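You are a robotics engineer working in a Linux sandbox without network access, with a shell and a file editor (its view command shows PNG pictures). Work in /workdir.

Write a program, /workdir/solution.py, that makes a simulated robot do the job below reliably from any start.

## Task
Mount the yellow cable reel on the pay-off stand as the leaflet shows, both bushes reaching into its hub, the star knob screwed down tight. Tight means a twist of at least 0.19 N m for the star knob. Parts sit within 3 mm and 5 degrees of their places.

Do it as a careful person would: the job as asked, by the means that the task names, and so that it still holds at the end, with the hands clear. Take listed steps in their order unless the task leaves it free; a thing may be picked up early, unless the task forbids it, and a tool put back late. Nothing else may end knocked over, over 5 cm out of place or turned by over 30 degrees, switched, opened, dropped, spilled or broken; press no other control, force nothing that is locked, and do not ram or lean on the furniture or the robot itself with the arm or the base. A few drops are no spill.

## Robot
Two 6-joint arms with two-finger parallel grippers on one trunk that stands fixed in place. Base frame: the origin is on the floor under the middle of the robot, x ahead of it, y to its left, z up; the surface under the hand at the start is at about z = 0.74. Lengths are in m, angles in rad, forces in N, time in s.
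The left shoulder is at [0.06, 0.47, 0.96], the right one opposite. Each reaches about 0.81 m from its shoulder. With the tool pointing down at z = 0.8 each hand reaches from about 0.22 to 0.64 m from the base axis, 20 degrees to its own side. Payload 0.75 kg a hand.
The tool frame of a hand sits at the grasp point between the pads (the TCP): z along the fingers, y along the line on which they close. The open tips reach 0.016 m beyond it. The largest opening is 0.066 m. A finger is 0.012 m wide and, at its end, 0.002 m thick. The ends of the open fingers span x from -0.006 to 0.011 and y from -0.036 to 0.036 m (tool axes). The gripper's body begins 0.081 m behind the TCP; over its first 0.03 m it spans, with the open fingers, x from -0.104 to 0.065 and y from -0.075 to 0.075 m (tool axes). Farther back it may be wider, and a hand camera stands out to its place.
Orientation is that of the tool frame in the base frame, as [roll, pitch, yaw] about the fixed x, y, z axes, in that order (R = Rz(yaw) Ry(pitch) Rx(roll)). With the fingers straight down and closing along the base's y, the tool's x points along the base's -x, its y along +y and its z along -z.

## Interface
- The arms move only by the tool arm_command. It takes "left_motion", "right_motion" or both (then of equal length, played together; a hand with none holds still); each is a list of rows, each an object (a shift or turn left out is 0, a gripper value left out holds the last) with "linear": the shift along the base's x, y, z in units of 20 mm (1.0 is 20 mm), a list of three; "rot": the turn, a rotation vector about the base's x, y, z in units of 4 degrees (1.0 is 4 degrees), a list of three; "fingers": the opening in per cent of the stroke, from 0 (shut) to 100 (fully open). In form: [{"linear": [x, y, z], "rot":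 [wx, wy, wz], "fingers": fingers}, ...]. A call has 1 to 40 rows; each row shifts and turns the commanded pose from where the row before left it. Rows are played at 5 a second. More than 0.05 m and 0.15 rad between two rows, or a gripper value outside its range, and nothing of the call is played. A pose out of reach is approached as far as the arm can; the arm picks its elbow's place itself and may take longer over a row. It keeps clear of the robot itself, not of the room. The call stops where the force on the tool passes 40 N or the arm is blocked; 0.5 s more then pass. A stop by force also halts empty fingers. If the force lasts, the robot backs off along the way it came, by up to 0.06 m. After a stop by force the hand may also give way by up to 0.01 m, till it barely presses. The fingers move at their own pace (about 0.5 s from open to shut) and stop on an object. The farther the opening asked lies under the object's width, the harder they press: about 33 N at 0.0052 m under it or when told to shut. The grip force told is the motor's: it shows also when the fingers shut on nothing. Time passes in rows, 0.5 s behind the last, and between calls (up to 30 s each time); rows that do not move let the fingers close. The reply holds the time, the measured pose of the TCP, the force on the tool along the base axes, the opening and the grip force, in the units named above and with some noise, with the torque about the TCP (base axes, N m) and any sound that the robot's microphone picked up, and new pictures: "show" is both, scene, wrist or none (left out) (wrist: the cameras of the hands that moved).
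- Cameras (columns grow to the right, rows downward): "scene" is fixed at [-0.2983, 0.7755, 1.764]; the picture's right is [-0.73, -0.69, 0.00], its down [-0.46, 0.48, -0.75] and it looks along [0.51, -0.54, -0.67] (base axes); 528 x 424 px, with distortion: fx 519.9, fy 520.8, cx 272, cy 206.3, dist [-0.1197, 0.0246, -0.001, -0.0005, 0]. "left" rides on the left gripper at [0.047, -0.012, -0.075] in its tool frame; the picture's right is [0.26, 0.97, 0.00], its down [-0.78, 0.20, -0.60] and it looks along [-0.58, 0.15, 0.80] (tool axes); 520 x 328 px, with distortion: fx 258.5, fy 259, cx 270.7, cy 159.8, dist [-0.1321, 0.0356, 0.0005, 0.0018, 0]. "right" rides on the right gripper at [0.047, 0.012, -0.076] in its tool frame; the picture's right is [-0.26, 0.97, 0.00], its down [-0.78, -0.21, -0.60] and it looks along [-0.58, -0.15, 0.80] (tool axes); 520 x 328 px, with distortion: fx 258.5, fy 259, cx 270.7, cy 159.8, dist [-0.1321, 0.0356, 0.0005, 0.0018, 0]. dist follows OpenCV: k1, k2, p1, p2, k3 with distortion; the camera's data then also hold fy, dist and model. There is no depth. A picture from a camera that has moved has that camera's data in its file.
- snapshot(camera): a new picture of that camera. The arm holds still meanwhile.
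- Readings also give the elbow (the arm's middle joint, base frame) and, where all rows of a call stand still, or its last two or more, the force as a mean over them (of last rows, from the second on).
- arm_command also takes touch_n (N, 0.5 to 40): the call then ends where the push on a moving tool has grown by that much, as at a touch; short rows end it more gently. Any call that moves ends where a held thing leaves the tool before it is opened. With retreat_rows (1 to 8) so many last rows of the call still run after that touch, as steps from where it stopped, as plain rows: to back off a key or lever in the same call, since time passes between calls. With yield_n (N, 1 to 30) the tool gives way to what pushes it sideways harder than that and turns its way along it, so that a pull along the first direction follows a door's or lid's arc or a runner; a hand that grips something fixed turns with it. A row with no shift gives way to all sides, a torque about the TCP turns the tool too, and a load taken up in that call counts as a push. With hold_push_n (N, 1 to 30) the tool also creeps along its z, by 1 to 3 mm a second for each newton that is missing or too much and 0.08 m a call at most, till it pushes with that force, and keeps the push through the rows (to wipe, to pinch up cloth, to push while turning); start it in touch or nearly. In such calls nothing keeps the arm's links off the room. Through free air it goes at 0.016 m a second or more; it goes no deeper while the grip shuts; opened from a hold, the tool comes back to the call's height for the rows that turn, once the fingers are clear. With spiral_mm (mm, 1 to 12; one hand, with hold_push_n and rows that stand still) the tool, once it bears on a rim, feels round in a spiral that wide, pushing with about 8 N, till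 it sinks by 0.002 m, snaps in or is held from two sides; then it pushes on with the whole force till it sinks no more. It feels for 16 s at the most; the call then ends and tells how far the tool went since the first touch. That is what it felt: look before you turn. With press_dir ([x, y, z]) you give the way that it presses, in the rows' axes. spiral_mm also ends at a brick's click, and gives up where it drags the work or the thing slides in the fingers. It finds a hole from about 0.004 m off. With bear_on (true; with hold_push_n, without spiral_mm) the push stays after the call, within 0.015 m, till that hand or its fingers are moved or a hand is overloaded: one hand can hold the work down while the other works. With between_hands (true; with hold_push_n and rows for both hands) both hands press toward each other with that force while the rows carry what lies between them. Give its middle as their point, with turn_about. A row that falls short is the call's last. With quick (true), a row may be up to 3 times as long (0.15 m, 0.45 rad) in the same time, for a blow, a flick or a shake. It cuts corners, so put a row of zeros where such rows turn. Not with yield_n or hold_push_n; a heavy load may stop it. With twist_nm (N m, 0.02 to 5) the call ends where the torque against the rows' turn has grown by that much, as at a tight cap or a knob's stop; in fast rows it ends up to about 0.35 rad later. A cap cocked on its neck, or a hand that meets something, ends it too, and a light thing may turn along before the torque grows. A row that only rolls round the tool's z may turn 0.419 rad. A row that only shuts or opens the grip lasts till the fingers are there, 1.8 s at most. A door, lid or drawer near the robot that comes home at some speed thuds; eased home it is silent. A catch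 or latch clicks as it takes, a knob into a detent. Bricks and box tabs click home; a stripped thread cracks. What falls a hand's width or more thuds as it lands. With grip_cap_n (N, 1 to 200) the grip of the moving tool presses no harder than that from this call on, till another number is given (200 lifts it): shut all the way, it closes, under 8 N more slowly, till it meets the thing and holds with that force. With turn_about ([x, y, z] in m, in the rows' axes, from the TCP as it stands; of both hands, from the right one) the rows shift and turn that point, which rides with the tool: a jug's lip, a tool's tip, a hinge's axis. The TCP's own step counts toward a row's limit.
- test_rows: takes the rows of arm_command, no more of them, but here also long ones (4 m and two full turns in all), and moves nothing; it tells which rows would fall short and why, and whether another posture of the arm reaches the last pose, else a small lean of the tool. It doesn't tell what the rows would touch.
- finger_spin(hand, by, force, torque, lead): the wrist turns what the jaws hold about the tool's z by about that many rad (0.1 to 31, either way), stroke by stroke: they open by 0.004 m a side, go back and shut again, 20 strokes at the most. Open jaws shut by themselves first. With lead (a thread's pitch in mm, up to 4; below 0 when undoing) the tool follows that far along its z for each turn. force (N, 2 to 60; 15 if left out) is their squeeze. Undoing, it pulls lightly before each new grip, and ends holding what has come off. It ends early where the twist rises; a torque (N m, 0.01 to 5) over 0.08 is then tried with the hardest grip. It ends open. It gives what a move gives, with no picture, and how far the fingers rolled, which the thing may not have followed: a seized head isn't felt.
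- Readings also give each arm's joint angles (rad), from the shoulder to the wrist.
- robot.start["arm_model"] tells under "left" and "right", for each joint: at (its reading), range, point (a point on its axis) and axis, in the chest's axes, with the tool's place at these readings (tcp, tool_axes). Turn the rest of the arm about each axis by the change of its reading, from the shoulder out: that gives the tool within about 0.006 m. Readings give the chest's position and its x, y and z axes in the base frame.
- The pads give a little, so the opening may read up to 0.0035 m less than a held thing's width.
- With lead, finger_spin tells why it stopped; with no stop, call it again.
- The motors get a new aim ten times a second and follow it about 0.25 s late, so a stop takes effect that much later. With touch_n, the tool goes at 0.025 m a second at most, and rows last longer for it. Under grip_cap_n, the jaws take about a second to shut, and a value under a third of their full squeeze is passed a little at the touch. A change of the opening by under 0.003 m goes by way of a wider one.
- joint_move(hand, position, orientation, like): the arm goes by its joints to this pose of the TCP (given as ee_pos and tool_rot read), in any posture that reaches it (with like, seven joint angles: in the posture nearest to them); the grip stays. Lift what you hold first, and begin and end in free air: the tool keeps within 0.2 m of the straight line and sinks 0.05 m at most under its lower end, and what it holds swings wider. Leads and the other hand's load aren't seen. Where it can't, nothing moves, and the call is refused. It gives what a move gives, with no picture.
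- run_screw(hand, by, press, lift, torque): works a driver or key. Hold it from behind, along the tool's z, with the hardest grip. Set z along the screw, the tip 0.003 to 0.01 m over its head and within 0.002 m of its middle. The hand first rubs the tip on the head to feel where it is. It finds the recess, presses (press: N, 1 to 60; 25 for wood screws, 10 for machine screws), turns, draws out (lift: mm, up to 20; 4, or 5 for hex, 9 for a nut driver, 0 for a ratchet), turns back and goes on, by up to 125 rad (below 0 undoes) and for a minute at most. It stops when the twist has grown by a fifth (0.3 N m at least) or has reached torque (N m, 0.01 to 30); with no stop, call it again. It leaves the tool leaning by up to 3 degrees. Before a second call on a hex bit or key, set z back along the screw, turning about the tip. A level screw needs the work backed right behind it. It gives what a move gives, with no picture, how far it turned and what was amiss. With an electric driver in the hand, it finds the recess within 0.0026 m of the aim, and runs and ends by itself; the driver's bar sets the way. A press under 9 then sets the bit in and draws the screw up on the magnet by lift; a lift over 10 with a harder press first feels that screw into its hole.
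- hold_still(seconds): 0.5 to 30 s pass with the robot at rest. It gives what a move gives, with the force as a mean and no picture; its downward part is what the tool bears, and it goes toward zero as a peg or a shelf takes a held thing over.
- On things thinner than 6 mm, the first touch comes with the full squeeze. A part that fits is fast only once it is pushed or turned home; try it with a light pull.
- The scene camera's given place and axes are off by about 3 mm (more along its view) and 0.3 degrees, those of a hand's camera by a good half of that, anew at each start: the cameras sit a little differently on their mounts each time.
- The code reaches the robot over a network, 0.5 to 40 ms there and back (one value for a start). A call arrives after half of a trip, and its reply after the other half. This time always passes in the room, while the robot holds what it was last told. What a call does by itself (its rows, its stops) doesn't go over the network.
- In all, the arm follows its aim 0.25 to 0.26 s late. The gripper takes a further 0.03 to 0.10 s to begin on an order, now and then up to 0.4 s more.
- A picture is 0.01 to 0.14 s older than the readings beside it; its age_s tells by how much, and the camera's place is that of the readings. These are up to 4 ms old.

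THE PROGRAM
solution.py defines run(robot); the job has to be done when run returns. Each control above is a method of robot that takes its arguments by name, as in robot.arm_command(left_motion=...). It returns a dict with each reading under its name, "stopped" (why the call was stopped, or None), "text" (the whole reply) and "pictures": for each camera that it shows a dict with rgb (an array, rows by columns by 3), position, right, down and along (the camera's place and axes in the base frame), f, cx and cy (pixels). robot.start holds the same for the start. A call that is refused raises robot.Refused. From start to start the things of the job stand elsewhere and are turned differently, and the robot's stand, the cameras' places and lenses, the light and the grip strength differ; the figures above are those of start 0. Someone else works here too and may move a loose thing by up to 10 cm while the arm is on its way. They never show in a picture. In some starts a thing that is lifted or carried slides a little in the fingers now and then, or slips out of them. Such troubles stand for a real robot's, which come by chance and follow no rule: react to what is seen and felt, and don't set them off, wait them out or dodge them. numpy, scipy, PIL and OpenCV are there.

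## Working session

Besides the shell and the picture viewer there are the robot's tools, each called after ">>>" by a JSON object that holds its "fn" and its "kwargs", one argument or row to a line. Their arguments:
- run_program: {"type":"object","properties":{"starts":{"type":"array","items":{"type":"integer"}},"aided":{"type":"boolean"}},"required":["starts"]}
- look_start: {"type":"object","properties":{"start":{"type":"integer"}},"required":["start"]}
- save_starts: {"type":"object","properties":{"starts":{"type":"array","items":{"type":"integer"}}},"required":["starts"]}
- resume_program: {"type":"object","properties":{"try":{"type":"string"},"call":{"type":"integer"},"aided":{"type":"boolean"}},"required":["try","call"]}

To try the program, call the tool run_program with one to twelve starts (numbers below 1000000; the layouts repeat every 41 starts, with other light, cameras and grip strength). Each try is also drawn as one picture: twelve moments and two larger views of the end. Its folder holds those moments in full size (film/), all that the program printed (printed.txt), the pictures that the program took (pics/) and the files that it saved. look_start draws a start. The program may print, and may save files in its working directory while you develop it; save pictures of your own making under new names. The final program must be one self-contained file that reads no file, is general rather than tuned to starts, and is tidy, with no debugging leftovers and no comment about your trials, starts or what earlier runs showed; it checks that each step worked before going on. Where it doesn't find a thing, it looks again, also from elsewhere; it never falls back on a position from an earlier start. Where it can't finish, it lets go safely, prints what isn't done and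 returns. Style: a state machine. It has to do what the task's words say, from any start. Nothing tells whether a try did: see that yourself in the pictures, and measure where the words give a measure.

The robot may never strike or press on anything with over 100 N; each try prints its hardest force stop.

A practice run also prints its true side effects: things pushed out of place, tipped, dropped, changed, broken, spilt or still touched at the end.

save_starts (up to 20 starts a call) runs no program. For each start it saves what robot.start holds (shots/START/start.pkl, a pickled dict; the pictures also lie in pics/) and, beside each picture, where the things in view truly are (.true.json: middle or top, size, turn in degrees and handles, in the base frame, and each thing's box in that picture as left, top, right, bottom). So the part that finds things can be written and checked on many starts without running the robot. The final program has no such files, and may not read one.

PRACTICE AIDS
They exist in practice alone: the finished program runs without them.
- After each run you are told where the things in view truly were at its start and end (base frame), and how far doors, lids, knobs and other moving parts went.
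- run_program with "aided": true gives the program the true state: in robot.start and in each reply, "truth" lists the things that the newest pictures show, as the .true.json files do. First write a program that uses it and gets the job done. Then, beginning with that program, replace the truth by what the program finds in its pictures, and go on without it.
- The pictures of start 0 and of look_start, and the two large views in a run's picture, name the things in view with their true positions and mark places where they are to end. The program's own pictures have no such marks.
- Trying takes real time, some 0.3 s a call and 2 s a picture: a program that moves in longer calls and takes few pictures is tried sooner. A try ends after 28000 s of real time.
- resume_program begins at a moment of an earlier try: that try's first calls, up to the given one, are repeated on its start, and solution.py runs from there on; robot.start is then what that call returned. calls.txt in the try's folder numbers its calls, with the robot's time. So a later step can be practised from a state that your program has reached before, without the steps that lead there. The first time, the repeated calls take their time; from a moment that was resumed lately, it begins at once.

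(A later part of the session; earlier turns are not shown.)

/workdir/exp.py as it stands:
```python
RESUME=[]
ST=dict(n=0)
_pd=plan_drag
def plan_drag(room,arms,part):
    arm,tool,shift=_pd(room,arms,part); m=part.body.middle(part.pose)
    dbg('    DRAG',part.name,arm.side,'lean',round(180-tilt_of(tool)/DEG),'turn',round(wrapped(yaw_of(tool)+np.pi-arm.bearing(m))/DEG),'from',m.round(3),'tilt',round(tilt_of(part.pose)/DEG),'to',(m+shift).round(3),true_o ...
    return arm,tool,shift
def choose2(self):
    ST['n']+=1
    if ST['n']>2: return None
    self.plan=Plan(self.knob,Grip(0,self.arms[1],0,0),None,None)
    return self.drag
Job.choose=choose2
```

>>> {"fn": "run_program", "kwargs": {
  "starts": [612,621,635],
  "aided": true
}}

```text
start 612: the program ran to its end; ended at 155 s after 79 calls; force stops 0; side effects: none; picture: runs/058_start612/film.png
truly, at the start (base frame, m): cork brake disc middle [0.307, -0.149, 0.744], turned 28.0 degrees; flanged bush middle [0.472, -0.307, 0.752], turned -33.0 degrees; yellow cable reel middle [0.398, 0.304, 0.773], turned -160.0 degrees; flanged bush middle [0.444, -0.148, 0.752], turned -72.0 degrees; brake spring middle [0.336, -0.302, 0.751], turned -19.0 degrees; star knob middle [0.475, -0.059, 0.752], turned -173.0 degrees; pay-off leaflet middle [0.681, -0.027, 0.873], turned -94.0 degrees
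truly, at the end (base frame, m): cork brake disc middle [0.307, -0.149, 0.744], turned 28.0 degrees; flanged bush middle [0.472, -0.307, 0.752], turned -33.0 degrees; yellow cable reel middle [0.398, 0.304, 0.773], turned -160.0 degrees; flanged bush middle [0.444, -0.148, 0.752], turned -72.0 degrees; brake spring middle [0.336, -0.302, 0.751], turned -19.0 degrees; star knob middle [0.382, -0.099, 0.752], turned -175.0 degrees; pay-off leaflet middle [0.681, -0.027, 0.873], turned -94.0 degrees

start 621: the program ran to its end; ended at 160 s after 82 calls; force stops 0; side effects: none; picture: runs/058_start621/film.png
truly, at the start (base frame, m): cork brake disc middle [0.362, -0.332, 0.744], turned -23.0 degrees; flanged bush middle [0.626, -0.288, 0.752], turned 55.0 degrees; yellow cable reel middle [0.46, 0.375, 0.773], turned 65.0 degrees; flanged bush middle [0.365, -0.124, 0.752], turned -112.0 degrees; brake spring middle [0.535, -0.243, 0.751], turned -130.0 degrees; star knob middle [0.604, -0.074, 0.752], turned -120.0 degrees
truly, at the end (base frame, m): cork brake disc middle [0.362, -0.332, 0.744], turned -23.0 degrees; flanged bush middle [0.626, -0.288, 0.752], turned 55.0 degrees; yellow cable reel middle [0.46, 0.375, 0.773], turned 65.0 degrees; flanged bush middle [0.365, -0.124, 0.752], turned -112.0 degrees; brake spring middle [0.535, -0.243, 0.751], turned -130.0 degrees; star knob middle [0.494, -0.168, 0.752], turned -125.0 degrees

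start 635: the program ran to its end; ended at 156 s after 78 calls; force stops 0; side effects: none; picture: runs/058_start635/film.png
truly, at the start (base frame, m): cork brake disc middle [0.268, 0.145, 0.744], turned -128.0 degrees; flanged bush middle [0.31, -0.036, 0.752], turned 38.0 degrees; yellow cable reel middle [0.43, 0.246, 0.773], turned -98.0 degrees; flanged bush middle [0.38, -0.227, 0.752], turned -73.0 degrees; brake spring middle [0.285, -0.207, 0.751], turned 136.0 degrees; star knob middle [0.643, -0.137, 0.752], turned -11.0 degrees; pay-off leaflet middle [0.716, 0.142, 0.873], turned -91.0 degrees
truly, at the end (base frame, m): cork brake disc middle [0.268, 0.145, 0.744], turned -128.0 degrees; flanged bush middle [0.31, -0.036, 0.752], turned 38.0 degrees; yellow cable reel middle [0.43, 0.246, 0.773], turned -98.0 degrees; flanged bush middle [0.38, -0.227, 0.752], turned -73.0 degrees; brake spring middle [0.285, -0.207, 0.751], turned 136.0 degrees; star knob middle [0.517, -0.209, 0.752], turned -5.0 degrees
```

```bash
cd /workdir; cp final_054.py solution.py; for d in runs/058_*; do echo "== $d"; grep -E "DRAG |SPACE|\[stop|Trouble|heard" $d/dbg.txt | cut -c1-175 | head -12; done
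```

```text
== runs/058_start612
    DRAG star knob right lean 20 turn 0 from [ 0.473 -0.061  0.752] tilt 0 to [ 0.398 -0.088  0.752] true [0.475, -0.059, 0.752] t0 y-173.0
    59 SPACE knob n3 s1.00 t0 at[ 0.411 -0.086  0.75 ] 9s true [0.412, -0.085, 0.752] t0 y-173.0
    59 SPACE knob^ n3 s0.65 t5 at[ 0.411 -0.086  0.759] 12s true [0.412, -0.085, 0.752] t0 y-173.0
    DRAG star knob right lean 20 turn 0 from [ 0.411 -0.086  0.752] tilt 0 to [ 0.373 -0.1    0.752] true [0.412, -0.085, 0.752] t0 y-173.0
    78 SPACE knob n3 s0.99 t1 at[ 0.381 -0.101  0.75 ] 11s true [0.382, -0.099, 0.752] t0 y-175.0
    78 SPACE knob^ n3 s0.63 t5 at[ 0.381 -0.101  0.759] 9s true [0.382, -0.099, 0.752] t0 y-175.0
== runs/058_start621
    DRAG star knob right lean 40 turn 15 from [ 0.606 -0.075  0.752] tilt 0 to [ 0.566 -0.145  0.752] true [0.604, -0.074, 0.752] t0 y-120.0
    63 SPACE knob n3 s0.83 t1 at[ 0.561 -0.142  0.751] 10s true [0.56, -0.141, 0.752] t0 y-123.0
    63 SPACE knob^ n3 s0.47 t11 at[ 0.561 -0.142  0.758] 10s true [0.56, -0.141, 0.752] t0 y-123.0
    DRAG star knob right lean 20 turn 0 from [ 0.561 -0.142  0.752] tilt 0 to [ 0.486 -0.169  0.752] true [0.56, -0.141, 0.752] t0 y-123.0
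    81 SPACE knob n3 s0.98 t1 at[ 0.495 -0.168  0.75 ] 6s true [0.494, -0.168, 0.752] t0 y-125.0
    81 SPACE knob^ n3 s0.58 t4 at[ 0.495 -0.168  0.758] 12s true [0.494, -0.168, 0.752] t0 y-125.0
== runs/058_start635
    DRAG star knob right lean 30 turn 0 from [ 0.638 -0.141  0.752] tilt 0 to [ 0.563 -0.168  0.752] true [0.643, -0.137, 0.752] t0 y-11.0
    58 SPACE knob n3 s0.88 t1 at[ 0.568 -0.168  0.749] 9s true [0.572, -0.164, 0.752] t0 y-8.0
    58 SPACE knob^ n3 s0.56 t9 at[ 0.568 -0.166  0.756] 11s true [0.572, -0.164, 0.752] t0 y-8.0
    DRAG star knob right lean 20 turn 0 from [ 0.568 -0.168  0.752] tilt 0 to [ 0.507 -0.219  0.752] true [0.572, -0.164, 0.752] t0 y-8.0
    77 SPACE knob n3 s0.94 t1 at[ 0.511 -0.212  0.75 ] 9s true [0.517, -0.209, 0.752] t0 y-5.0
    77 SPACE knob^ n3 s0.58 t7 at[ 0.511 -0.212  0.758] 11s true [0.517, -0.209, 0.752] t0 y-5.0
```

```bash
cd /workdir; echo 'RESUME=[]' > exp.py; ls src; cat src/[1-7]*.py > solution.py; python lint.py solution.py; cp solution.py cand_059.py; wc solution.py; diff final_054.py solution.py
```

```text
10_base.py
20_view.py
30_shapes.py
40_find.py
50_arm.py
60_plan.py
70_job.py
unused local outline eye
  2251  13848 110478 solution.py
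1277,1278d1276
<         if fits[body].support < (0.5 if body is SPRING else 0.55):
<             return False
1279a1278,1279
>         if fits[body].support < (0.5 if body is SPRING else 0.55) or body.lowest(pose) < -14 * MM:
>             return False
1425c1425
<     """How to go on with the part that is next; a part that it would shut in is moved first."""
---
>     """How to go on with the part that is next, or None; a part that it would shut in is moved first."""
1437c1437,1469
<     raise Trouble(f"no hand can take the {part.name} where it lies")
---
>     return None
> 
> 
> def ways_out(room, part):
>     """The straight ways, each a few growing shifts, along which a part can slide on the table or the plate."""
>     lowest = part.body.lowest(part.pose)
>     rim = ring(part.body.radius, TABLE_Z + lowest + 3 * MM, 16)[0] + part.body.middle(part.pose) * [1, 1, 0]
>     least = min(room.distance(rim, part).min(), 0) - 2 * MM
>     ways = [np.linspace(0, heading(angle * DEG) * length, 5)[1:]
>             for length in (0.04, 0.08) for angle in range(0, 360, 20)]
>     return [way for way in ways if lowest < 15 * MM and room.distance(rim + way[:, None], part).min() > least]
> 
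> 
> def plan_drag(room, arms, part):
>     """An arm, the pose of its shut fingers on top of the part, and the shift that brings the part into the open."""
>     def fits(arm, tool, shifts):
>         tools = [nudged(tool, np.r_[0, 0, 0, shift]) for shift in shifts]
>         return all(room.clearance(arm, tool, 0.0, part) > 0 and arm.reaches(tool) for tool in tools)
> 
>     body, middle, ways = part.body, part.body.middle(part.pose), ways_out(room, part)
>     top = apply(part.pose, UP * body.height) if tilt_of(part.pose) < 45 * DEG else middle + UP * body.radius
>     gaps = [min(room.distance(middle + way[-1] - UP * body.height / 3, part), body.radius + 0.05) for way in ways]
>     options = []
>     for arm, lean, turn in product(arms, np.arange(20, 61, 10) * DEG, np.arange(-90, 91, 15) * DEG):
>         axes = tool_axes(arm.bearing(top) + turn, lean)
>         tool = make_pose(top - axes @ [PAD_EDGE, 0, FINGER_TIP], axes)
>         if fits(arm, tool, np.linspace(0, UP * CARRY, 5)):
>             options += [(0.3 * abs(arm.radius(top + way[-1]) - 0.45) + 0.01 * (lean + abs(turn)) - gap, arm, tool, way)
>                         for way, gap in zip(ways, gaps)]
>     for _, arm, tool, way in sorted(options, key=lambda option: option[0]):
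>         if fits(arm, tool, way):
>             return arm, tool, way[-1]
>     raise Trouble(f"no hand can get at the {part.name} where it lies")
1566a1599
>     no room         choose -> drag -> search
1875a1909,1910
>         if self.plan is None:
>             return self.drag
1877a1913,1929
> 
>     def drag(self):
>         """Draw a part that no hand can take into the open, with the shut fingers resting lightly on it."""
>         part = self.part
>         if part.body is SPRING:
>             raise Trouble("no hand can take the spring where it lies, and it would wedge on the shut fingers")
>         arm, touch, shift = plan_drag(self.room, self.arms, part)
>         self.arm = arm
>         self.park(self.watcher)
>         travel(self.room, arm, raised(touch, CARRY))
>         arm.grip(0.0)
>         arm.move(raised(touch, 15 * MM), 0.08)
>         arm.settle(raised(touch, 15 * MM), 1 * MM, 3 * MM)
>         arm.move(touch, 0.025, free=False)
>         arm.command([{}] * 5 + rows_for(np.r_[0, 0, 0, shift / 20]) * 20, hold_push_n=3, press_dir=[0, 0, -1])
>         part.pose, part.lifted = nudged(part.pose, np.r_[0, 0, 0, shift]), True
>         return self.search
```

>>> {"fn": "run_program", "kwargs": {
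  "starts": [700,703,706,709,712,715,718,721,724,727,730,733],
  "aided": false
}}

```text
start 700: the program ran to its end; ended at 1184 s after 639 calls; force stops 0; side effects: none; picture: runs/059_start700/film.png
truly, at the start (base frame, m): cork brake disc middle [0.406, -0.222, 0.744], turned -68.0 degrees; flanged bush middle [0.46, -0.483, 0.752], turned 21.0 degrees; yellow cable reel middle [0.525, 0.138, 0.773], turned 2.0 degrees; flanged bush middle [0.54, -0.219, 0.752], turned -73.0 degrees; brake spring middle [0.401, -0.367, 0.751], turned 80.0 degrees; star knob middle [0.606, -0.439, 0.752], turned 52.0 degrees
truly, at the end (base frame, m): yellow cable reel middle [0.548, -0.08, 0.812], turned -65.0 degrees; flanged bush middle [0.547, -0.08, 0.843], turned -92.0 degrees; brake spring middle [0.546, -0.08, 0.866], turned 62.0 degrees; star knob middle [0.547, -0.08, 0.89], turned -97.0 degrees
The cork disc is mounted.
The lower bush is mounted.
The reel is mounted.
The upper bush is stuck above its seat.
The upper bush is mounted.
The spring is mounted.
Trouble: the right arm was stopped: stopped in row 7 (right hand): the held thing left the tool; the commanded pose is now the measured one.
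Trouble: the star knob is not in the fingers.
Trouble: the star knob is not in the fingers.
Trouble: the star knob is not in the fingers.
Trouble: the star knob is not in the fingers.
Trouble: the star knob is not in the fingers.
Trouble: the star knob is not in the fingers.
Trouble: the star knob is not in the fingers.
The star knob is turned down with a twist of 0.77 N m.
The reel is mounted and the star knob is tight.

start 703: the program ran to its end; ended at 712 s after 413 calls; force stops 0; side effects: none; picture: runs/059_start703/film.png
truly, at the start (base frame, m): cork brake disc middle [0.362, -0.332, 0.744], turned -23.0 degrees; flanged bush middle [0.626, -0.288, 0.752], turned 55.0 degrees; yellow cable reel middle [0.46, 0.375, 0.773], turned 65.0 degrees; flanged bush middle [0.365, -0.124, 0.752], turned -112.0 degrees; brake spring middle [0.535, -0.243, 0.751], turned -130.0 degrees; star knob middle [0.604, -0.074, 0.752], turned -120.0 degrees
truly, at the end (base frame, m): yellow cable reel middle [0.497, 0.07, 0.812], turned 56.0 degrees; flanged bush middle [0.497, 0.07, 0.843], turned -86.0 degrees; brake spring middle [0.497, 0.071, 0.866], turned -71.0 degrees; star knob middle [0.497, 0.07, 0.89], turned -26.0 degrees
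The cork disc is mounted.
The lower bush is mounted.
The reel is mounted.
The upper bush is mounted.
The spring is mounted.
The star knob is turned down with a twist of 0.70 N m.
The reel is mounted and the star knob is tight.

start 706: the program ran to its end; ended at 596 s after 323 calls; force stops 0; side effects: none; picture: runs/059_start706/film.png
truly, at the start (base frame, m): cork brake disc middle [0.548, -0.226, 0.744], turned -106.0 degrees; flanged bush middle [0.428, -0.016, 0.752], turned 75.0 degrees; yellow cable reel middle [0.302, 0.323, 0.773], turned -90.0 degrees; flanged bush middle [0.329, -0.019, 0.752], turned -54.0 degrees; brake spring middle [0.519, -0.085, 0.751], turned -67.0 degrees; star knob middle [0.526, 0.124, 0.752], turned -124.0 degrees
truly, at the end (base frame, m): yellow cable reel middle [0.398, 0.12, 0.812], turned -106.0 degrees; flanged bush middle [0.397, 0.12, 0.843], turned -94.0 degrees; brake spring middle [0.397, 0.12, 0.866], turned -76.0 degrees; star knob middle [0.397, 0.12, 0.89], turned -150.0 degrees; orbit crank middle [0.377, -0.765, 0.753], turned -90.0 degrees
The cork disc is mounted.
The lower bush is mounted.
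The reel is mounted.
The upper bush is mounted.
The spring is mounted.
The star knob is turned down with a twist of 0.76 N m.
The reel is mounted and the star knob is tight.

start 709: the program ran to its end; ended at 574 s after 339 calls; force stops 0; side effects: none; picture: runs/059_start709/film.png
truly, at the start (base frame, m): cork brake disc middle [0.395, -0.079, 0.744], turned 87.0 degrees; flanged bush middle [0.484, -0.085, 0.752], turned -77.0 degrees; yellow cable reel middle [0.397, 0.291, 0.773], turned 35.0 degrees; flanged bush middle [0.301, -0.147, 0.752], turned -109.0 degrees; brake spring middle [0.455, -0.149, 0.751], turned 18.0 degrees; star knob middle [0.249, -0.019, 0.752], turned 135.0 degrees; pay-off leaflet middle [0.703, 0.014, 0.873], turned -85.0 degrees
truly, at the end (base frame, m): yellow cable reel middle [0.398, 0.069, 0.812], turned 12.0 degrees; flanged bush middle [0.397, 0.07, 0.843], turned -138.0 degrees; brake spring middle [0.397, 0.07, 0.866], turned 66.0 degrees; star knob middle [0.397, 0.07, 0.89], turned -124.0 degrees; orbit crank middle [0.377, -0.815, 0.753], turned -90.0 degrees
The cork disc is mounted.
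The lower bush is mounted.
The reel is mounted.
The upper bush is stuck above its seat.
The upper bush is mounted.
The spring is mounted.
The star knob is turned down with a twist of 0.80 N m.
The reel is mounted and the star knob is tight.

start 712: the program ran to its end; ended at 576 s after 312 calls; force stops 0; side effects: none; picture: runs/059_start712/film.png
truly, at the start (base frame, m): 
truly, at the end (base frame, m): yellow cable reel middle [0.446, -0.08, 0.812], turned 13.0 degrees; flanged bush middle [0.447, -0.08, 0.843], turned -77.0 degrees; brake spring middle [0.447, -0.081, 0.866], turned -82.0 degrees; star knob middle [0.447, -0.08, 0.89], turned -29.0 degrees
The cork disc is mounted.
The lower bush is mounted.
The reel is mounted.
Trouble: the upper bush is not where it was.
The upper bush is mounted.
The spring is mounted.
The star knob is turned down with a twist of 0.66 N m.
The reel is mounted and the star knob is tight.

start 715: the program ran to its end; ended at 608 s after 346 calls; force stops 0; side effects: none; picture: runs/059_start715/film.png
truly, at the start (base frame, m): cork brake disc middle [0.416, -0.476, 0.744], turned 138.0 degrees; flanged bush middle [0.555, -0.206, 0.752], turned -130.0 degrees; yellow cable reel middle [0.458, 0.17, 0.773], turned 95.0 degrees; flanged bush middle [0.552, -0.325, 0.752], turned -68.0 degrees; brake spring middle [0.338, -0.372, 0.751], turned 132.0 degrees; star knob middle [0.354, -0.09, 0.752], turned 151.0 degrees
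truly, at the end (base frame, m): yellow cable reel middle [0.497, -0.08, 0.812], turned 29.0 degrees; flanged bush middle [0.497, -0.08, 0.843], turned -43.0 degrees; brake spring middle [0.497, -0.08, 0.866], turned 113.0 degrees; star knob middle [0.497, -0.08, 0.89], turned 146.0 degrees
The cork disc is mounted.
The lower bush is mounted.
The reel is mounted.
The upper bush is mounted.
The spring is mounted.
The star knob is turned down with a twist of 0.67 N m.
The reel is mounted and the star knob is tight.

start 718: the program ran to its end; ended at 580 s after 324 calls; force stops 0; side effects: none; picture: runs/059_start718/film.png
truly, at the start (base frame, m): 
truly, at the end (base frame, m): yellow cable reel middle [0.447, 0.069, 0.812], turned 33.0 degrees; flanged bush middle [0.447, 0.07, 0.843], turned -108.0 degrees; brake spring middle [0.446, 0.07, 0.866], turned 76.0 degrees; star knob middle [0.447, 0.07, 0.89], turned -31.0 degrees; orbit crank middle [0.427, -0.815, 0.753], turned -90.0 degrees
The cork disc is mounted.
The lower bush is mounted.
The reel is mounted.
The upper bush is stuck above its seat.
The upper bush is mounted.
The spring is mounted.
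The star knob is turned down with a twist of 0.64 N m.
The reel is mounted and the star knob is tight.

start 721: the program ran to its end; ended at 559 s after 305 calls; force stops 0; side effects: none; picture: runs/059_start721/film.png
truly, at the start (base frame, m): 
truly, at the end (base frame, m): yellow cable reel middle [0.398, 0.02, 0.812], turned -81.0 degrees; flanged bush middle [0.397, 0.02, 0.843], turned -113.0 degrees; brake spring middle [0.397, 0.02, 0.866], turned 94.0 degrees; star knob middle [0.397, 0.02, 0.89], turned 100.0 degrees
The cork disc is mounted.
The lower bush is mounted.
The reel is mounted.
The upper bush is mounted.
The spring is mounted.
The star knob is turned down with a twist of 0.90 N m.
The reel is mounted and the star knob is tight.

start 724: the program ran to its end; ended at 581 s after 347 calls; force stops 0; side effects: none; picture: runs/059_start724/film.png
truly, at the start (base frame, m): 
truly, at the end (base frame, m): yellow cable reel middle [0.447, -0.03, 0.812], turned 164.0 degrees; flanged bush middle [0.447, -0.03, 0.843], turned -48.0 degrees; brake spring middle [0.447, -0.03, 0.866], turned 34.0 degrees; star knob middle [0.447, -0.03, 0.89], turned 153.0 degrees
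The cork disc is mounted.
The lower bush is mounted.
The reel is mounted.
The upper bush is mounted.
The spring is mounted.
The star knob is turned down with a twist of 0.76 N m.
The reel is mounted and the star knob is tight.

start 727: the program ran to its end; ended at 661 s after 391 calls; force stops 0; side effects: none; picture: runs/059_start727/film.png
truly, at the start (base frame, m): cork brake disc middle [0.311, -0.083, 0.744], turned 88.0 degrees; flanged bush middle [0.648, -0.106, 0.752], turned -51.0 degrees; yellow cable reel middle [0.483, 0.174, 0.773], turned -149.0 degrees; flanged bush middle [0.527, -0.262, 0.752], turned -82.0 degrees; brake spring middle [0.462, -0.189, 0.751], turned 148.0 degrees; star knob middle [0.449, -0.377, 0.752], turned -84.0 degrees
truly, at the end (base frame, m): yellow cable reel middle [0.497, -0.03, 0.812], turned -123.0 degrees; flanged bush middle [0.497, -0.03, 0.843], turned -39.0 degrees; brake spring middle [0.497, -0.029, 0.866], turned 138.0 degrees; star knob middle [0.497, -0.03, 0.89], turned -90.0 degrees
The cork disc is mounted.
The lower bush is mounted.
The reel is mounted.
The upper bush is mounted.
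The spring is mounted.
The star knob is turned down with a twist of 0.68 N m.
The reel is mounted and the star knob is tight.

start 730: the program ran to its end; ended at 533 s after 293 calls; force stops 0; side effects: none; picture: runs/059_start730/film.png
truly, at the start (base frame, m): cork brake disc middle [0.532, -0.337, 0.744], turned -79.0 degrees; flanged bush middle [0.271, -0.092, 0.752], turned -176.0 degrees; yellow cable reel middle [0.458, 0.284, 0.773], turned 88.0 degrees; flanged bush middle [0.428, -0.26, 0.752], turned -75.0 degrees; brake spring middle [0.272, -0.329, 0.751], turned 157.0 degrees; star knob middle [0.423, -0.41, 0.752], turned 129.0 degrees
truly, at the end (base frame, m): yellow cable reel middle [0.397, -0.08, 0.812], turned 94.0 degrees; flanged bush middle [0.397, -0.08, 0.843], turned -47.0 degrees; brake spring middle [0.398, -0.08, 0.866], turned 156.0 degrees; star knob middle [0.397, -0.08, 0.89], turned 155.0 degrees
The cork disc is mounted.
The lower bush is mounted.
The reel is mounted.
The upper bush is mounted.
The spring is mounted.
The star knob is turned down with a twist of 0.80 N m.
The reel is mounted and the star knob is tight.

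start 733: the program ran to its end; ended at 605 s after 341 calls; force stops 0; side effects: none; picture: runs/059_start733/film.png
truly, at the start (base frame, m): cork brake disc middle [0.322, -0.012, 0.744], turned 50.0 degrees; flanged bush middle [0.405, -0.198, 0.752], turned 85.0 degrees; yellow cable reel middle [0.323, 0.37, 0.773], turned -40.0 degrees; flanged bush middle [0.447, -0.047, 0.752], turned -122.0 degrees; brake spring middle [0.449, -0.121, 0.751], turned -157.0 degrees; star knob middle [0.241, -0.184, 0.752], turned 40.0 degrees
truly, at the end (base frame, m): yellow cable reel middle [0.398, 0.119, 0.812], turned -65.0 degrees; flanged bush middle [0.397, 0.12, 0.843], turned -65.0 degrees; star knob middle [0.397, 0.12, 0.89], turned -44.0 degrees; orbit crank middle [0.377, -0.765, 0.753], turned -90.0 degrees
The cork disc is mounted.
The lower bush is mounted.
The reel is mounted.
The upper bush is stuck above its seat.
The upper bush is mounted.
The spring is mounted.
The star knob is turned down with a twist of 0.77 N m.
The reel is mounted and the star knob is tight.
```

View /workdir/runs/059_start733/film.png

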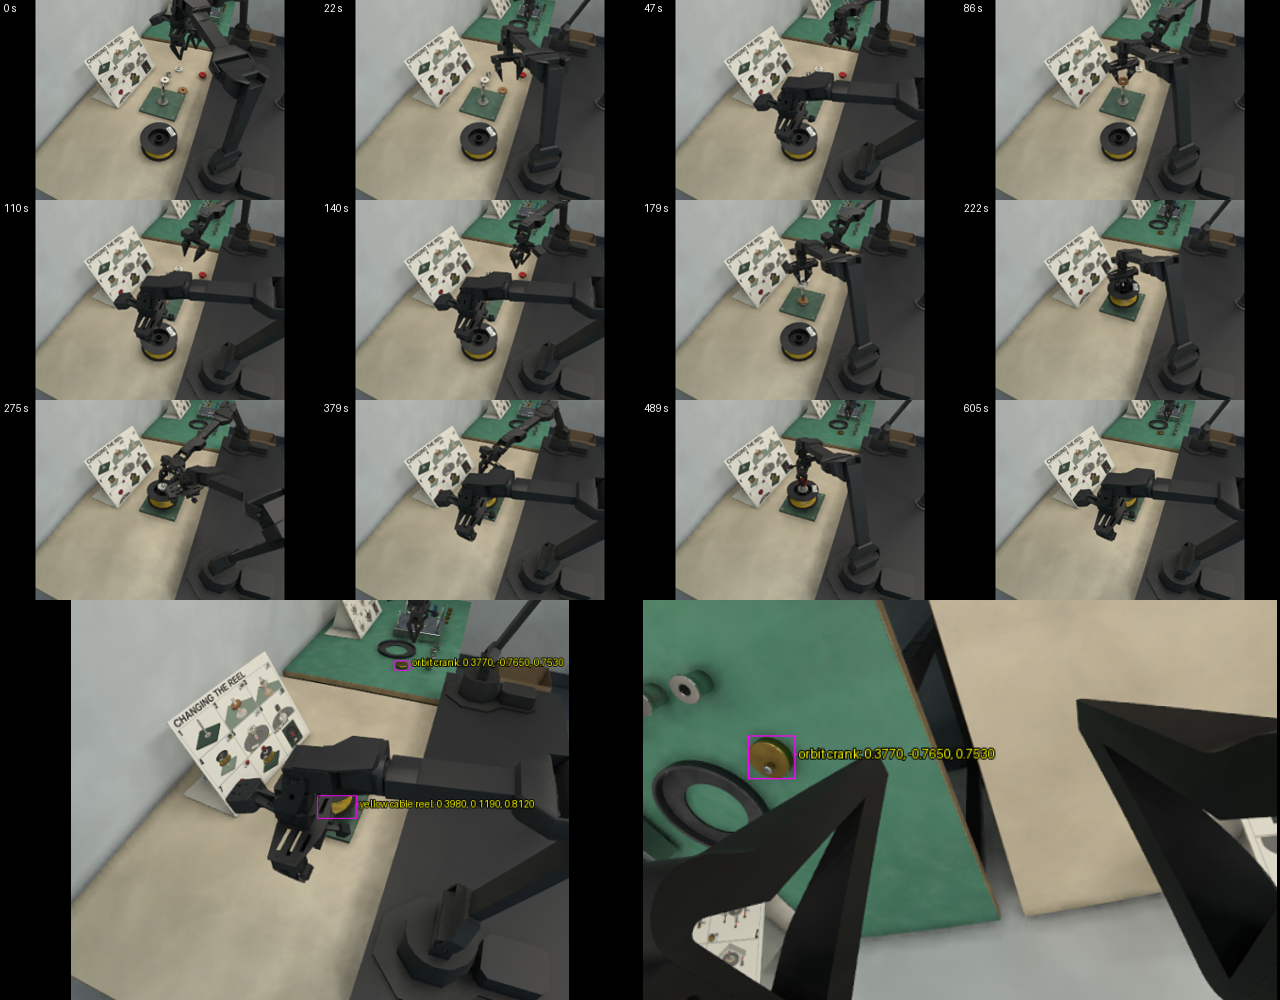

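View /workdir/runs/059_start700/film.png

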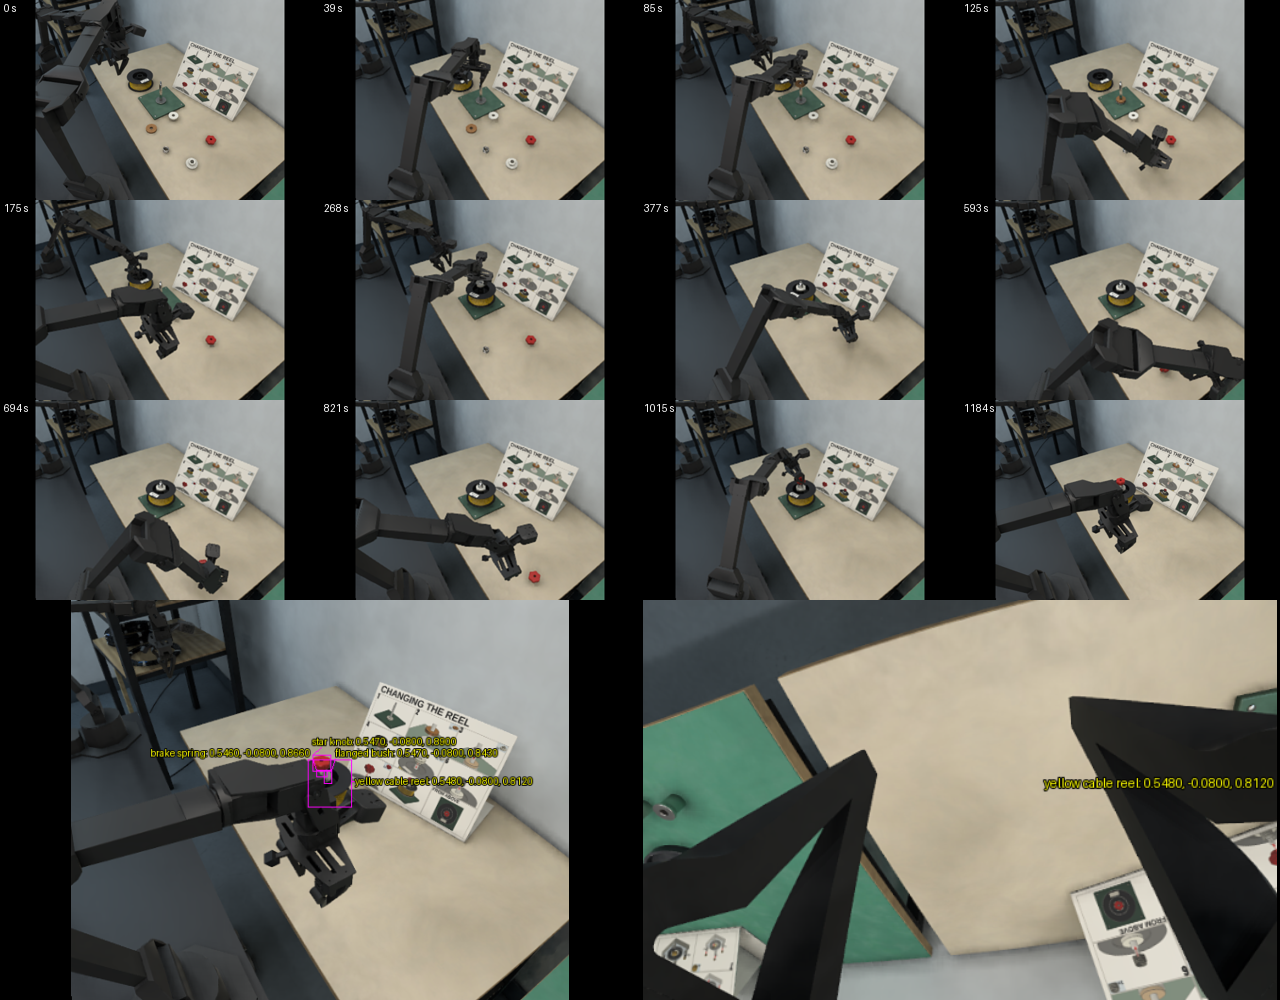

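```bash
cd /workdir; ls runs/059_start733 runs/059_start733/film; ls runs/059_start733/pics | grep png | tail -20; ls runs/059_start700/pics | grep -c png; cat pv.py; grep -n -i -E "thud|left the tool|sound" runs/059_start*/calls.txt | cut -c1-220 | head -20
```

```text
runs/059_start733:
calls.txt
film
film.png
pics
printed.txt
solution.py

runs/059_start733/film:
00_0s.png
01_22s.png
02_47s.png
03_86s.png
04_110s.png
05_140s.png
06_179s.png
07_222s.png
08_275s.png
09_379s.png
10_489s.png
11_605s.png
200_right.png
204_right.png
213_right.png
216_right.png
221_left.png
227_left.png
236_left.png
260_right.png
264_right.png
272_right.png
275_right.png
289_left.png
294_right.png
301_right.png
304_right.png
311_left.png
317_left.png
327_left.png
370_left.png
386_right.png
127
import json,glob,sys,numpy as np
from PIL import Image, ImageDraw
run,a,b=sys.argv[1],int(sys.argv[2]),int(sys.argv[3]); out=sys.argv[4] if len(sys.argv)>4 else 'a'
fs=[f for f in sorted(glob.glob(f'runs/{run}/pics/*.png')) if a<=int(f.split('/')[-1][:3])<=b][:12]
ims=[]
for f in fs:
    j=json.load(open(f[:-4]+'.json'))
    print(f.split('/')[-1], np.round(j['position'],3), np.round(j['along'],2))
    i=Image.open(f).convert('RGB'); ImageDraw.Draw(i).text((3,3),f.split('/')[-1],fill=(255,0,0)); ims.append(i)
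W,H=ims[0].size
sh=Image.new('RGB',(W*3,H*((len(ims)+2)//3)))
for k,i in enumerate(ims): sh.paste(i,((k%3)*W,(k//3)*H))
sh.save(f'view/{out}.png')
```

```bash
cd /workdir; python pv.py 059_start733 221 400 a >/dev/null; ls runs/059_start700/pics | grep png | tr '\n' ' '; echo; sed -n 1590,1612p solution.py; sed -n 1840,2060p solution.py
```

```text
000_left.png 000_right.png 000_scene.png 003_left.png 006_left.png 009_left.png 012_left.png 014_left.png 016_left.png 019_left.png 021_left.png 023_left.png 027_right.png 030_right.png 032_right.png 035_right.png 037_right.png 039_right.png 042_right.png 044_right.png 047_right.png 053_right.png 061_right.png 065_right.png 070_left.png 074_left.png 083_right.png 086_left.png 098_left.png 103_right.png 110_right.png 113_right.png 123_left.png 128_left.png 140_left.png 145_left.png 155_left.png 159_left.png 170_right.png 176_right.png 179_right.png 190_left.png 197_left.png 202_right.png 211_right.png 215_right.png 222_left.png 232_left.png 259_left.png 264_right.png 272_right.png 276_right.png 294_left.png 298_right.png 307_right.png 316_right.png 318_right.png 320_right.png 323_right.png 325_right.png 329_right.png 338_right.png 343_right.png 349_right.png 351_right.png 353_right.png 356_right.png 358_right.png 362_right.png 375_right.png 377_right.png 380_right.png 382_right.png 384_right.png 387_right.png 399_right.png 401_right.png 403_right.png 405_right.png 407_right.png 411_right.png 424_right.png 426_right.png 428_right.png 430_right.png 433_right.png 436_right.png 449_right.png 451_right.png 453_right.png 455_right.png 457_right.png 460_right.png 472_right.png 474_right.png 476_right.png 478_right.png 480_right.png 484_right.png 494_right.png 496_right.png 498_right.png 500_right.png 502_right.png 506_right.png 514_right.png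 518_right.png 524_right.png 526_right.png 528_right.png 530_right.png 532_right.png 536_right.png 542_right.png 549_right.png 551_right.png 553_right.png 556_right.png 558_right.png 561_right.png 570_right.png 573_right.png 582_left.png 586_left.png 594_right.png 682_right.png 697_left.png 
MOST_TROUBLES, MOST_ATTEMPTS = 14, 36


class Job:
    """The state machine: each state is a method that returns the next state, or None at the end.

    at first        calibrate -> survey -> choose
    each part       choose -> approach -> pick -> carry -> thread -> check -> judge -> choose
    a new grip      pick -> put_down -> choose, or search if the part was tipped over
    no room         choose -> drag -> search
    the reel        thread -> seat_reel -> check
    the upper bush  judge -> jiggle -> check, if it stays on the rim of the hub
    the spring      carry -> thread_spring -> check
    the star knob   carry -> start_knob <-> try_knob -> screw <-> tighten -> inspect
    a trouble       recover -> on with the held part, or check, or search -> choose or judge; at last give_up
    """

    def __init__(self, robot):
        self.robot = robot
        self.arms = [Arm(robot, "left"), Arm(robot, "right")]
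        self.room = Room(Calibration(self.arms), make_parts())
        self.reel, self.knob = self.room.parts[2], self.room.parts[5]
        self.arm, self.plan, self.held, self.strokes = self.arms[0], None, None, None
                view = self.look_at(arm, [x, y * np.sign(arm.chain.shoulder[1]), TABLE_Z + 0.02], 0.36, 0, 10)
                guess = view and Map([view]).stand()
                fit = guess is not None and fit_stand(view, guess, rough=True)
                if fit:
                    break
            else:
                raise Trouble(f"the {arm.side} hand does not find the stand")
            calibration.add(view, fit)
            self.views.append(view)
            for distance, turn, lean in STAND_VIEWS:
                view = self.look_at(arm, self.room.foot + 0.02 * UP, distance, turn, lean)
                fit = view and fit_stand(view, self.room.stand, rough=calibration.count(arm) < 2)
                if fit:
                    calibration.add(view, fit)
                    self.views.append(view)
            if calibration.count(arm) < 4:
                raise Trouble(f"the {arm.side} hand sees too little of the stand")
            self.views += self.look_round(arm, TABLE_VIEWS[0])
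        return self.survey

    def look_round(self, arm, places):
        """Pictures of the table on this arm's side; the arm ends parked."""
        side = np.sign(arm.chain.shoulder[1])
        views = [self.look_at(arm, [x, y * side, TABLE_Z], distance, turn * side, lean)
                 for x, y, distance, turn, lean in places]
        self.park(arm)
        return list(filter(None, views))

    def survey(self):
        """Find the leaflet and the parts, with more pictures if one is missing."""
        parts = self.room.parts
        if len(self.room.take_in(self.views, parts)) < len(parts):
            for arm in self.arms:
                self.views += self.look_round(arm, TABLE_VIEWS[1])
            self.room.take_in(self.views, parts)
        self.views = []
        return self.choose

    def search(self):
        """Look for a part that is not where it was: round its last place first, then all over the table."""
        part = self.part
        near = [*(self.arm.pose if part.pose is None else part.pose)[:2, 3], TABLE_Z]
        part.pose = None
        self.park(self.watcher)
        views = list(filter(None, [self.look_at(self.arm, near, 0.38, turn, -5) for turn in (-35, 35)]))
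        examined = []
        for places in ([], *TABLE_VIEWS):
            for arm in (self.arm, self.watcher) if places else ():
                views += self.look_round(arm, places)
            if part in self.room.take_in(views, self.room.parts if places else [part]):
                if part.lifted:
                    self.examine(part.body.middle(part.pose))
                return self.choose
            for place in self.room.likely_places(views, part)[:3]:
                if all(np.linalg.norm(place - other) > 15 * MM for other in examined):
                    examined.append(place)
                    if self.examine(place):
                        level = tilt_of(part.pose) < LEVEL and not part.upside_down
                        return self.judge if level and self.room.on_spindle(part.pose) else self.choose
        print(f"The {part.name} is nowhere to be seen.")
        return self.give_up

    def choose(self):
        """Plan the way of the next part."""
        self.plan = None
        if self.part.pose is None:
            return self.search
        self.count_attempt()
        self.plan = make_plan(self.room, self.arms, self.part)
        if self.plan is None:
            return self.drag
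        self.arm, self.setbacks = self.plan.grip.arm, 0
        return self.approach

    def drag(self):
        """Draw a part that no hand can take into the open, with the shut fingers resting lightly on it."""
        part = self.part
        if part.body is SPRING:
            raise Trouble("no hand can take the spring where it lies, and it would wedge on the shut fingers")
        arm, touch, shift = plan_drag(self.room, self.arms, part)
        self.arm = arm
        self.park(self.watcher)
        travel(self.room, arm, raised(touch, CARRY))
        arm.grip(0.0)
        arm.move(raised(touch, 15 * MM), 0.08)
        arm.settle(raised(touch, 15 * MM), 1 * MM, 3 * MM)
        arm.move(touch, 0.025, free=False)
        arm.command([{}] * 5 + rows_for(np.r_[0, 0, 0, shift / 20]) * 20, hold_push_n=3, press_dir=[0, 0, -1])
        part.pose, part.lifted = nudged(part.pose, np.r_[0, 0, 0, shift]), True
        return self.search

    def approach(self):
        """Look at the part from close by."""
        part, grip = self.part, self.plan.grip
        self.park(self.watcher)
        travel(self.room, self.arm, part.backed_off(part.grasp_in(part.pose, grip.yaw, grip.lean)))
        if part.body is SPRING and (tilt_of(part.pose) > LEVEL or SPRING.lowest(part.pose) > 6 * MM):
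            fit = fit_coils([self.arm.look()], SPRING.middle(part.pose), [part.pose[:3, :3]])
        else:
            fit = locate(self.arm.look(), part.body, part.pose, 22 * MM)
        if fit.support < 0.5:
            raise Trouble(f"the {part.name} is not where it was")
        shift, tilt = level_distance(fit.position, part.pose[:3, 3]), tilt_of(inverse(part.pose) @ fit.pose)
        part.pose = fit.pose
        return self.pick if shift < 6 * MM and tilt < LEVEL else self.choose

    def pick(self):
        """Grip the part and lift it a little."""
        part, arm, (_, _, lean, yaw) = self.part, self.arm, self.plan.grip
        if part.body is KNOB:
            yaw += knob_grip_turn(part.pose, yaw)
        grasp = part.grasp_in(part.pose, yaw, lean)
        ready = nudged(grasp, np.r_[0, 0, 0, 28 * MM * (UP if tilt_of(part.pose) < LEVEL else part.pose[:3, 2])])
        self.room.missed.append(grasp)
        arm.move(ready, 0.08, fingers=part.opening)
        arm.settle(ready, 1 * MM, 3 * MM)
        arm.move(grasp, 0.04, rest=1)
        if arm.pose[2, 3] > grasp[2, 3] + 6 * MM and arm.force[2] > BEARING_FORCE:
            raise Trouble(f"the fingers do not get down to the {part.name}")
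        arm.settle(grasp, 1 * MM, 1 * MM, tries=2)
        arm.ease_off()
        arm.grip(0.0, grip_cap_n=200)
        self.held, self.offset = inverse(arm.pose) @ part.pose, np.zeros(3)
        self.check_hold()
        self.room.missed.clear()
        part.lifted, arm.laden = True, part.body is REEL
        if self.onward() in (self.carry, self.put_down):
            arm.move(raised(arm.pose, 30 * MM), 0.06)
        part.pose = None
        self.look_in_hand()
        return self.onward()

    def onward(self):
        """The state that goes on with the held part; a reel or knob on the spindle is not lifted off."""
        if self.part is self.reel and self.threaded():
            return self.seat_reel
        if self.part.body is KNOB and self.room.on_spindle(self.held_pose()) and self.held_height() < HOVER - 3 * MM:
            return self.try_knob
        return self.carry if self.plan.stop is None else self.put_down

    def put_down(self):
        """Set the part on the table for the next grip; one that is set on its rim is looked at again."""
        part, arm, stop = self.part, self.arm, self.plan.stop

        def above(height):
            return holding(self.held, raised(stop, height), self.plan.stop_yaw)

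        travel(self.room, arm, above(30 * MM), part, self.held)
        self.look_in_hand()
        arm.move(above(8 * MM), 0.04)
        arm.settle(above(8 * MM), 3 * MM, 2 * MM, self.held, tries=2)
        arm.move(above(0.0), 0.015, rest=1, free=False)
        self.check_hold()
        place = arm.pose @ self.held
        if tilt_of(stop) > LEVEL:
            self.let_go(FULL_OPENING)
            return self.search
        part.pose, part.lifted = upright([*place[:2, 3], TABLE_Z], yaw_of(place)), False
        self.let_go(part.opening)
        return self.choose

    def carry(self):
        """Bring the part over the spindle."""
        travel(self.room, self.arm, self.over_spindle(CARRY), self.part, self.held)
        self.look_in_hand()
        self.arm.move(self.over_spindle(HOVER + 3 * MM), 0.04)
        return {KNOB: self.start_knob, SPRING: self.thread_spring}.get(self.part.body, self.thread)

    def thread(self):
        """Lower the part down the spindle and let it go at or just over its seat."""
        if self.part.body is REEL:
            self.arm.settle(self.over_spindle(HOVER), 1.5 * MM, 3 * MM, self.held)
            self.lower_to(REEL_RELEASE + 8 * MM)
            return self.seat_reel
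        self.centre(HOVER, 1.2 * MM)
        self.lower_past(Stand.top)
        if self.held_height() > Stand.shoulder - 5 * MM:
            self.arm.settle(self.over_spindle(ON_STUD), 0.8 * MM, 3 * MM, self.held, tries=3)
            self.lower_past(Stand.shoulder)
        self.lower_to(self.release_height())
        self.let_go(self.part.opening)
        return self.check

    def thread_spring(self):
        """Bring the spring, which does not stand out from the spindle, to its seat by feel."""
        arm = self.arm
        for shift in (0.0, 5 * MM, -5 * MM):
            self.offset = shift * heading(arm.bearing(self.room.foot))
            arm.settle(self.over_spindle(HOVER), 0.8 * MM, 2 * MM, self.held)
            if self.lower_to(ON_STUD):
                break
            arm.move(raised(arm.pose, HOVER + 3 * MM - self.held_height()), 0.025, free=False)
        else:
            raise Trouble("the spring does not go over the stud")
        arm.settle(self.over_spindle(ON_STUD), 0.8 * MM, 3 * MM, self.held, tries=3)
        if not self.lower_to(self.release_height()):
            self.feel_for_bore()
        if self.held_height() > Stand.shoulder - 5 * MM:
            raise Trouble("the spring is caught on the spindle")
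        self.let_go(self.part.opening)
        return self.check

    def seat_reel(self):
        """Centre the reel just over the neck of the lower bush and let it down onto it."""
        self.centre(REEL_RELEASE, 0.8 * MM)
        self.let_go(self.reel.opening)
        return self.check

    def check(self):
        """Look for the part on the spindle, with the other hand too if need be."""
        part = self.part
        part.lie(part.bodies[0], raised(self.room.stand, part.seat))
        for arm in (self.arm, self.watcher):
            self.arm = arm
            self.park(arm)
            pose = self.find_on_spindle(part)
            if pose is not None:
                part.pose = pose
                return self.judge
        print(f"The {part.name} is not on the spindle.")
        return self.search
```

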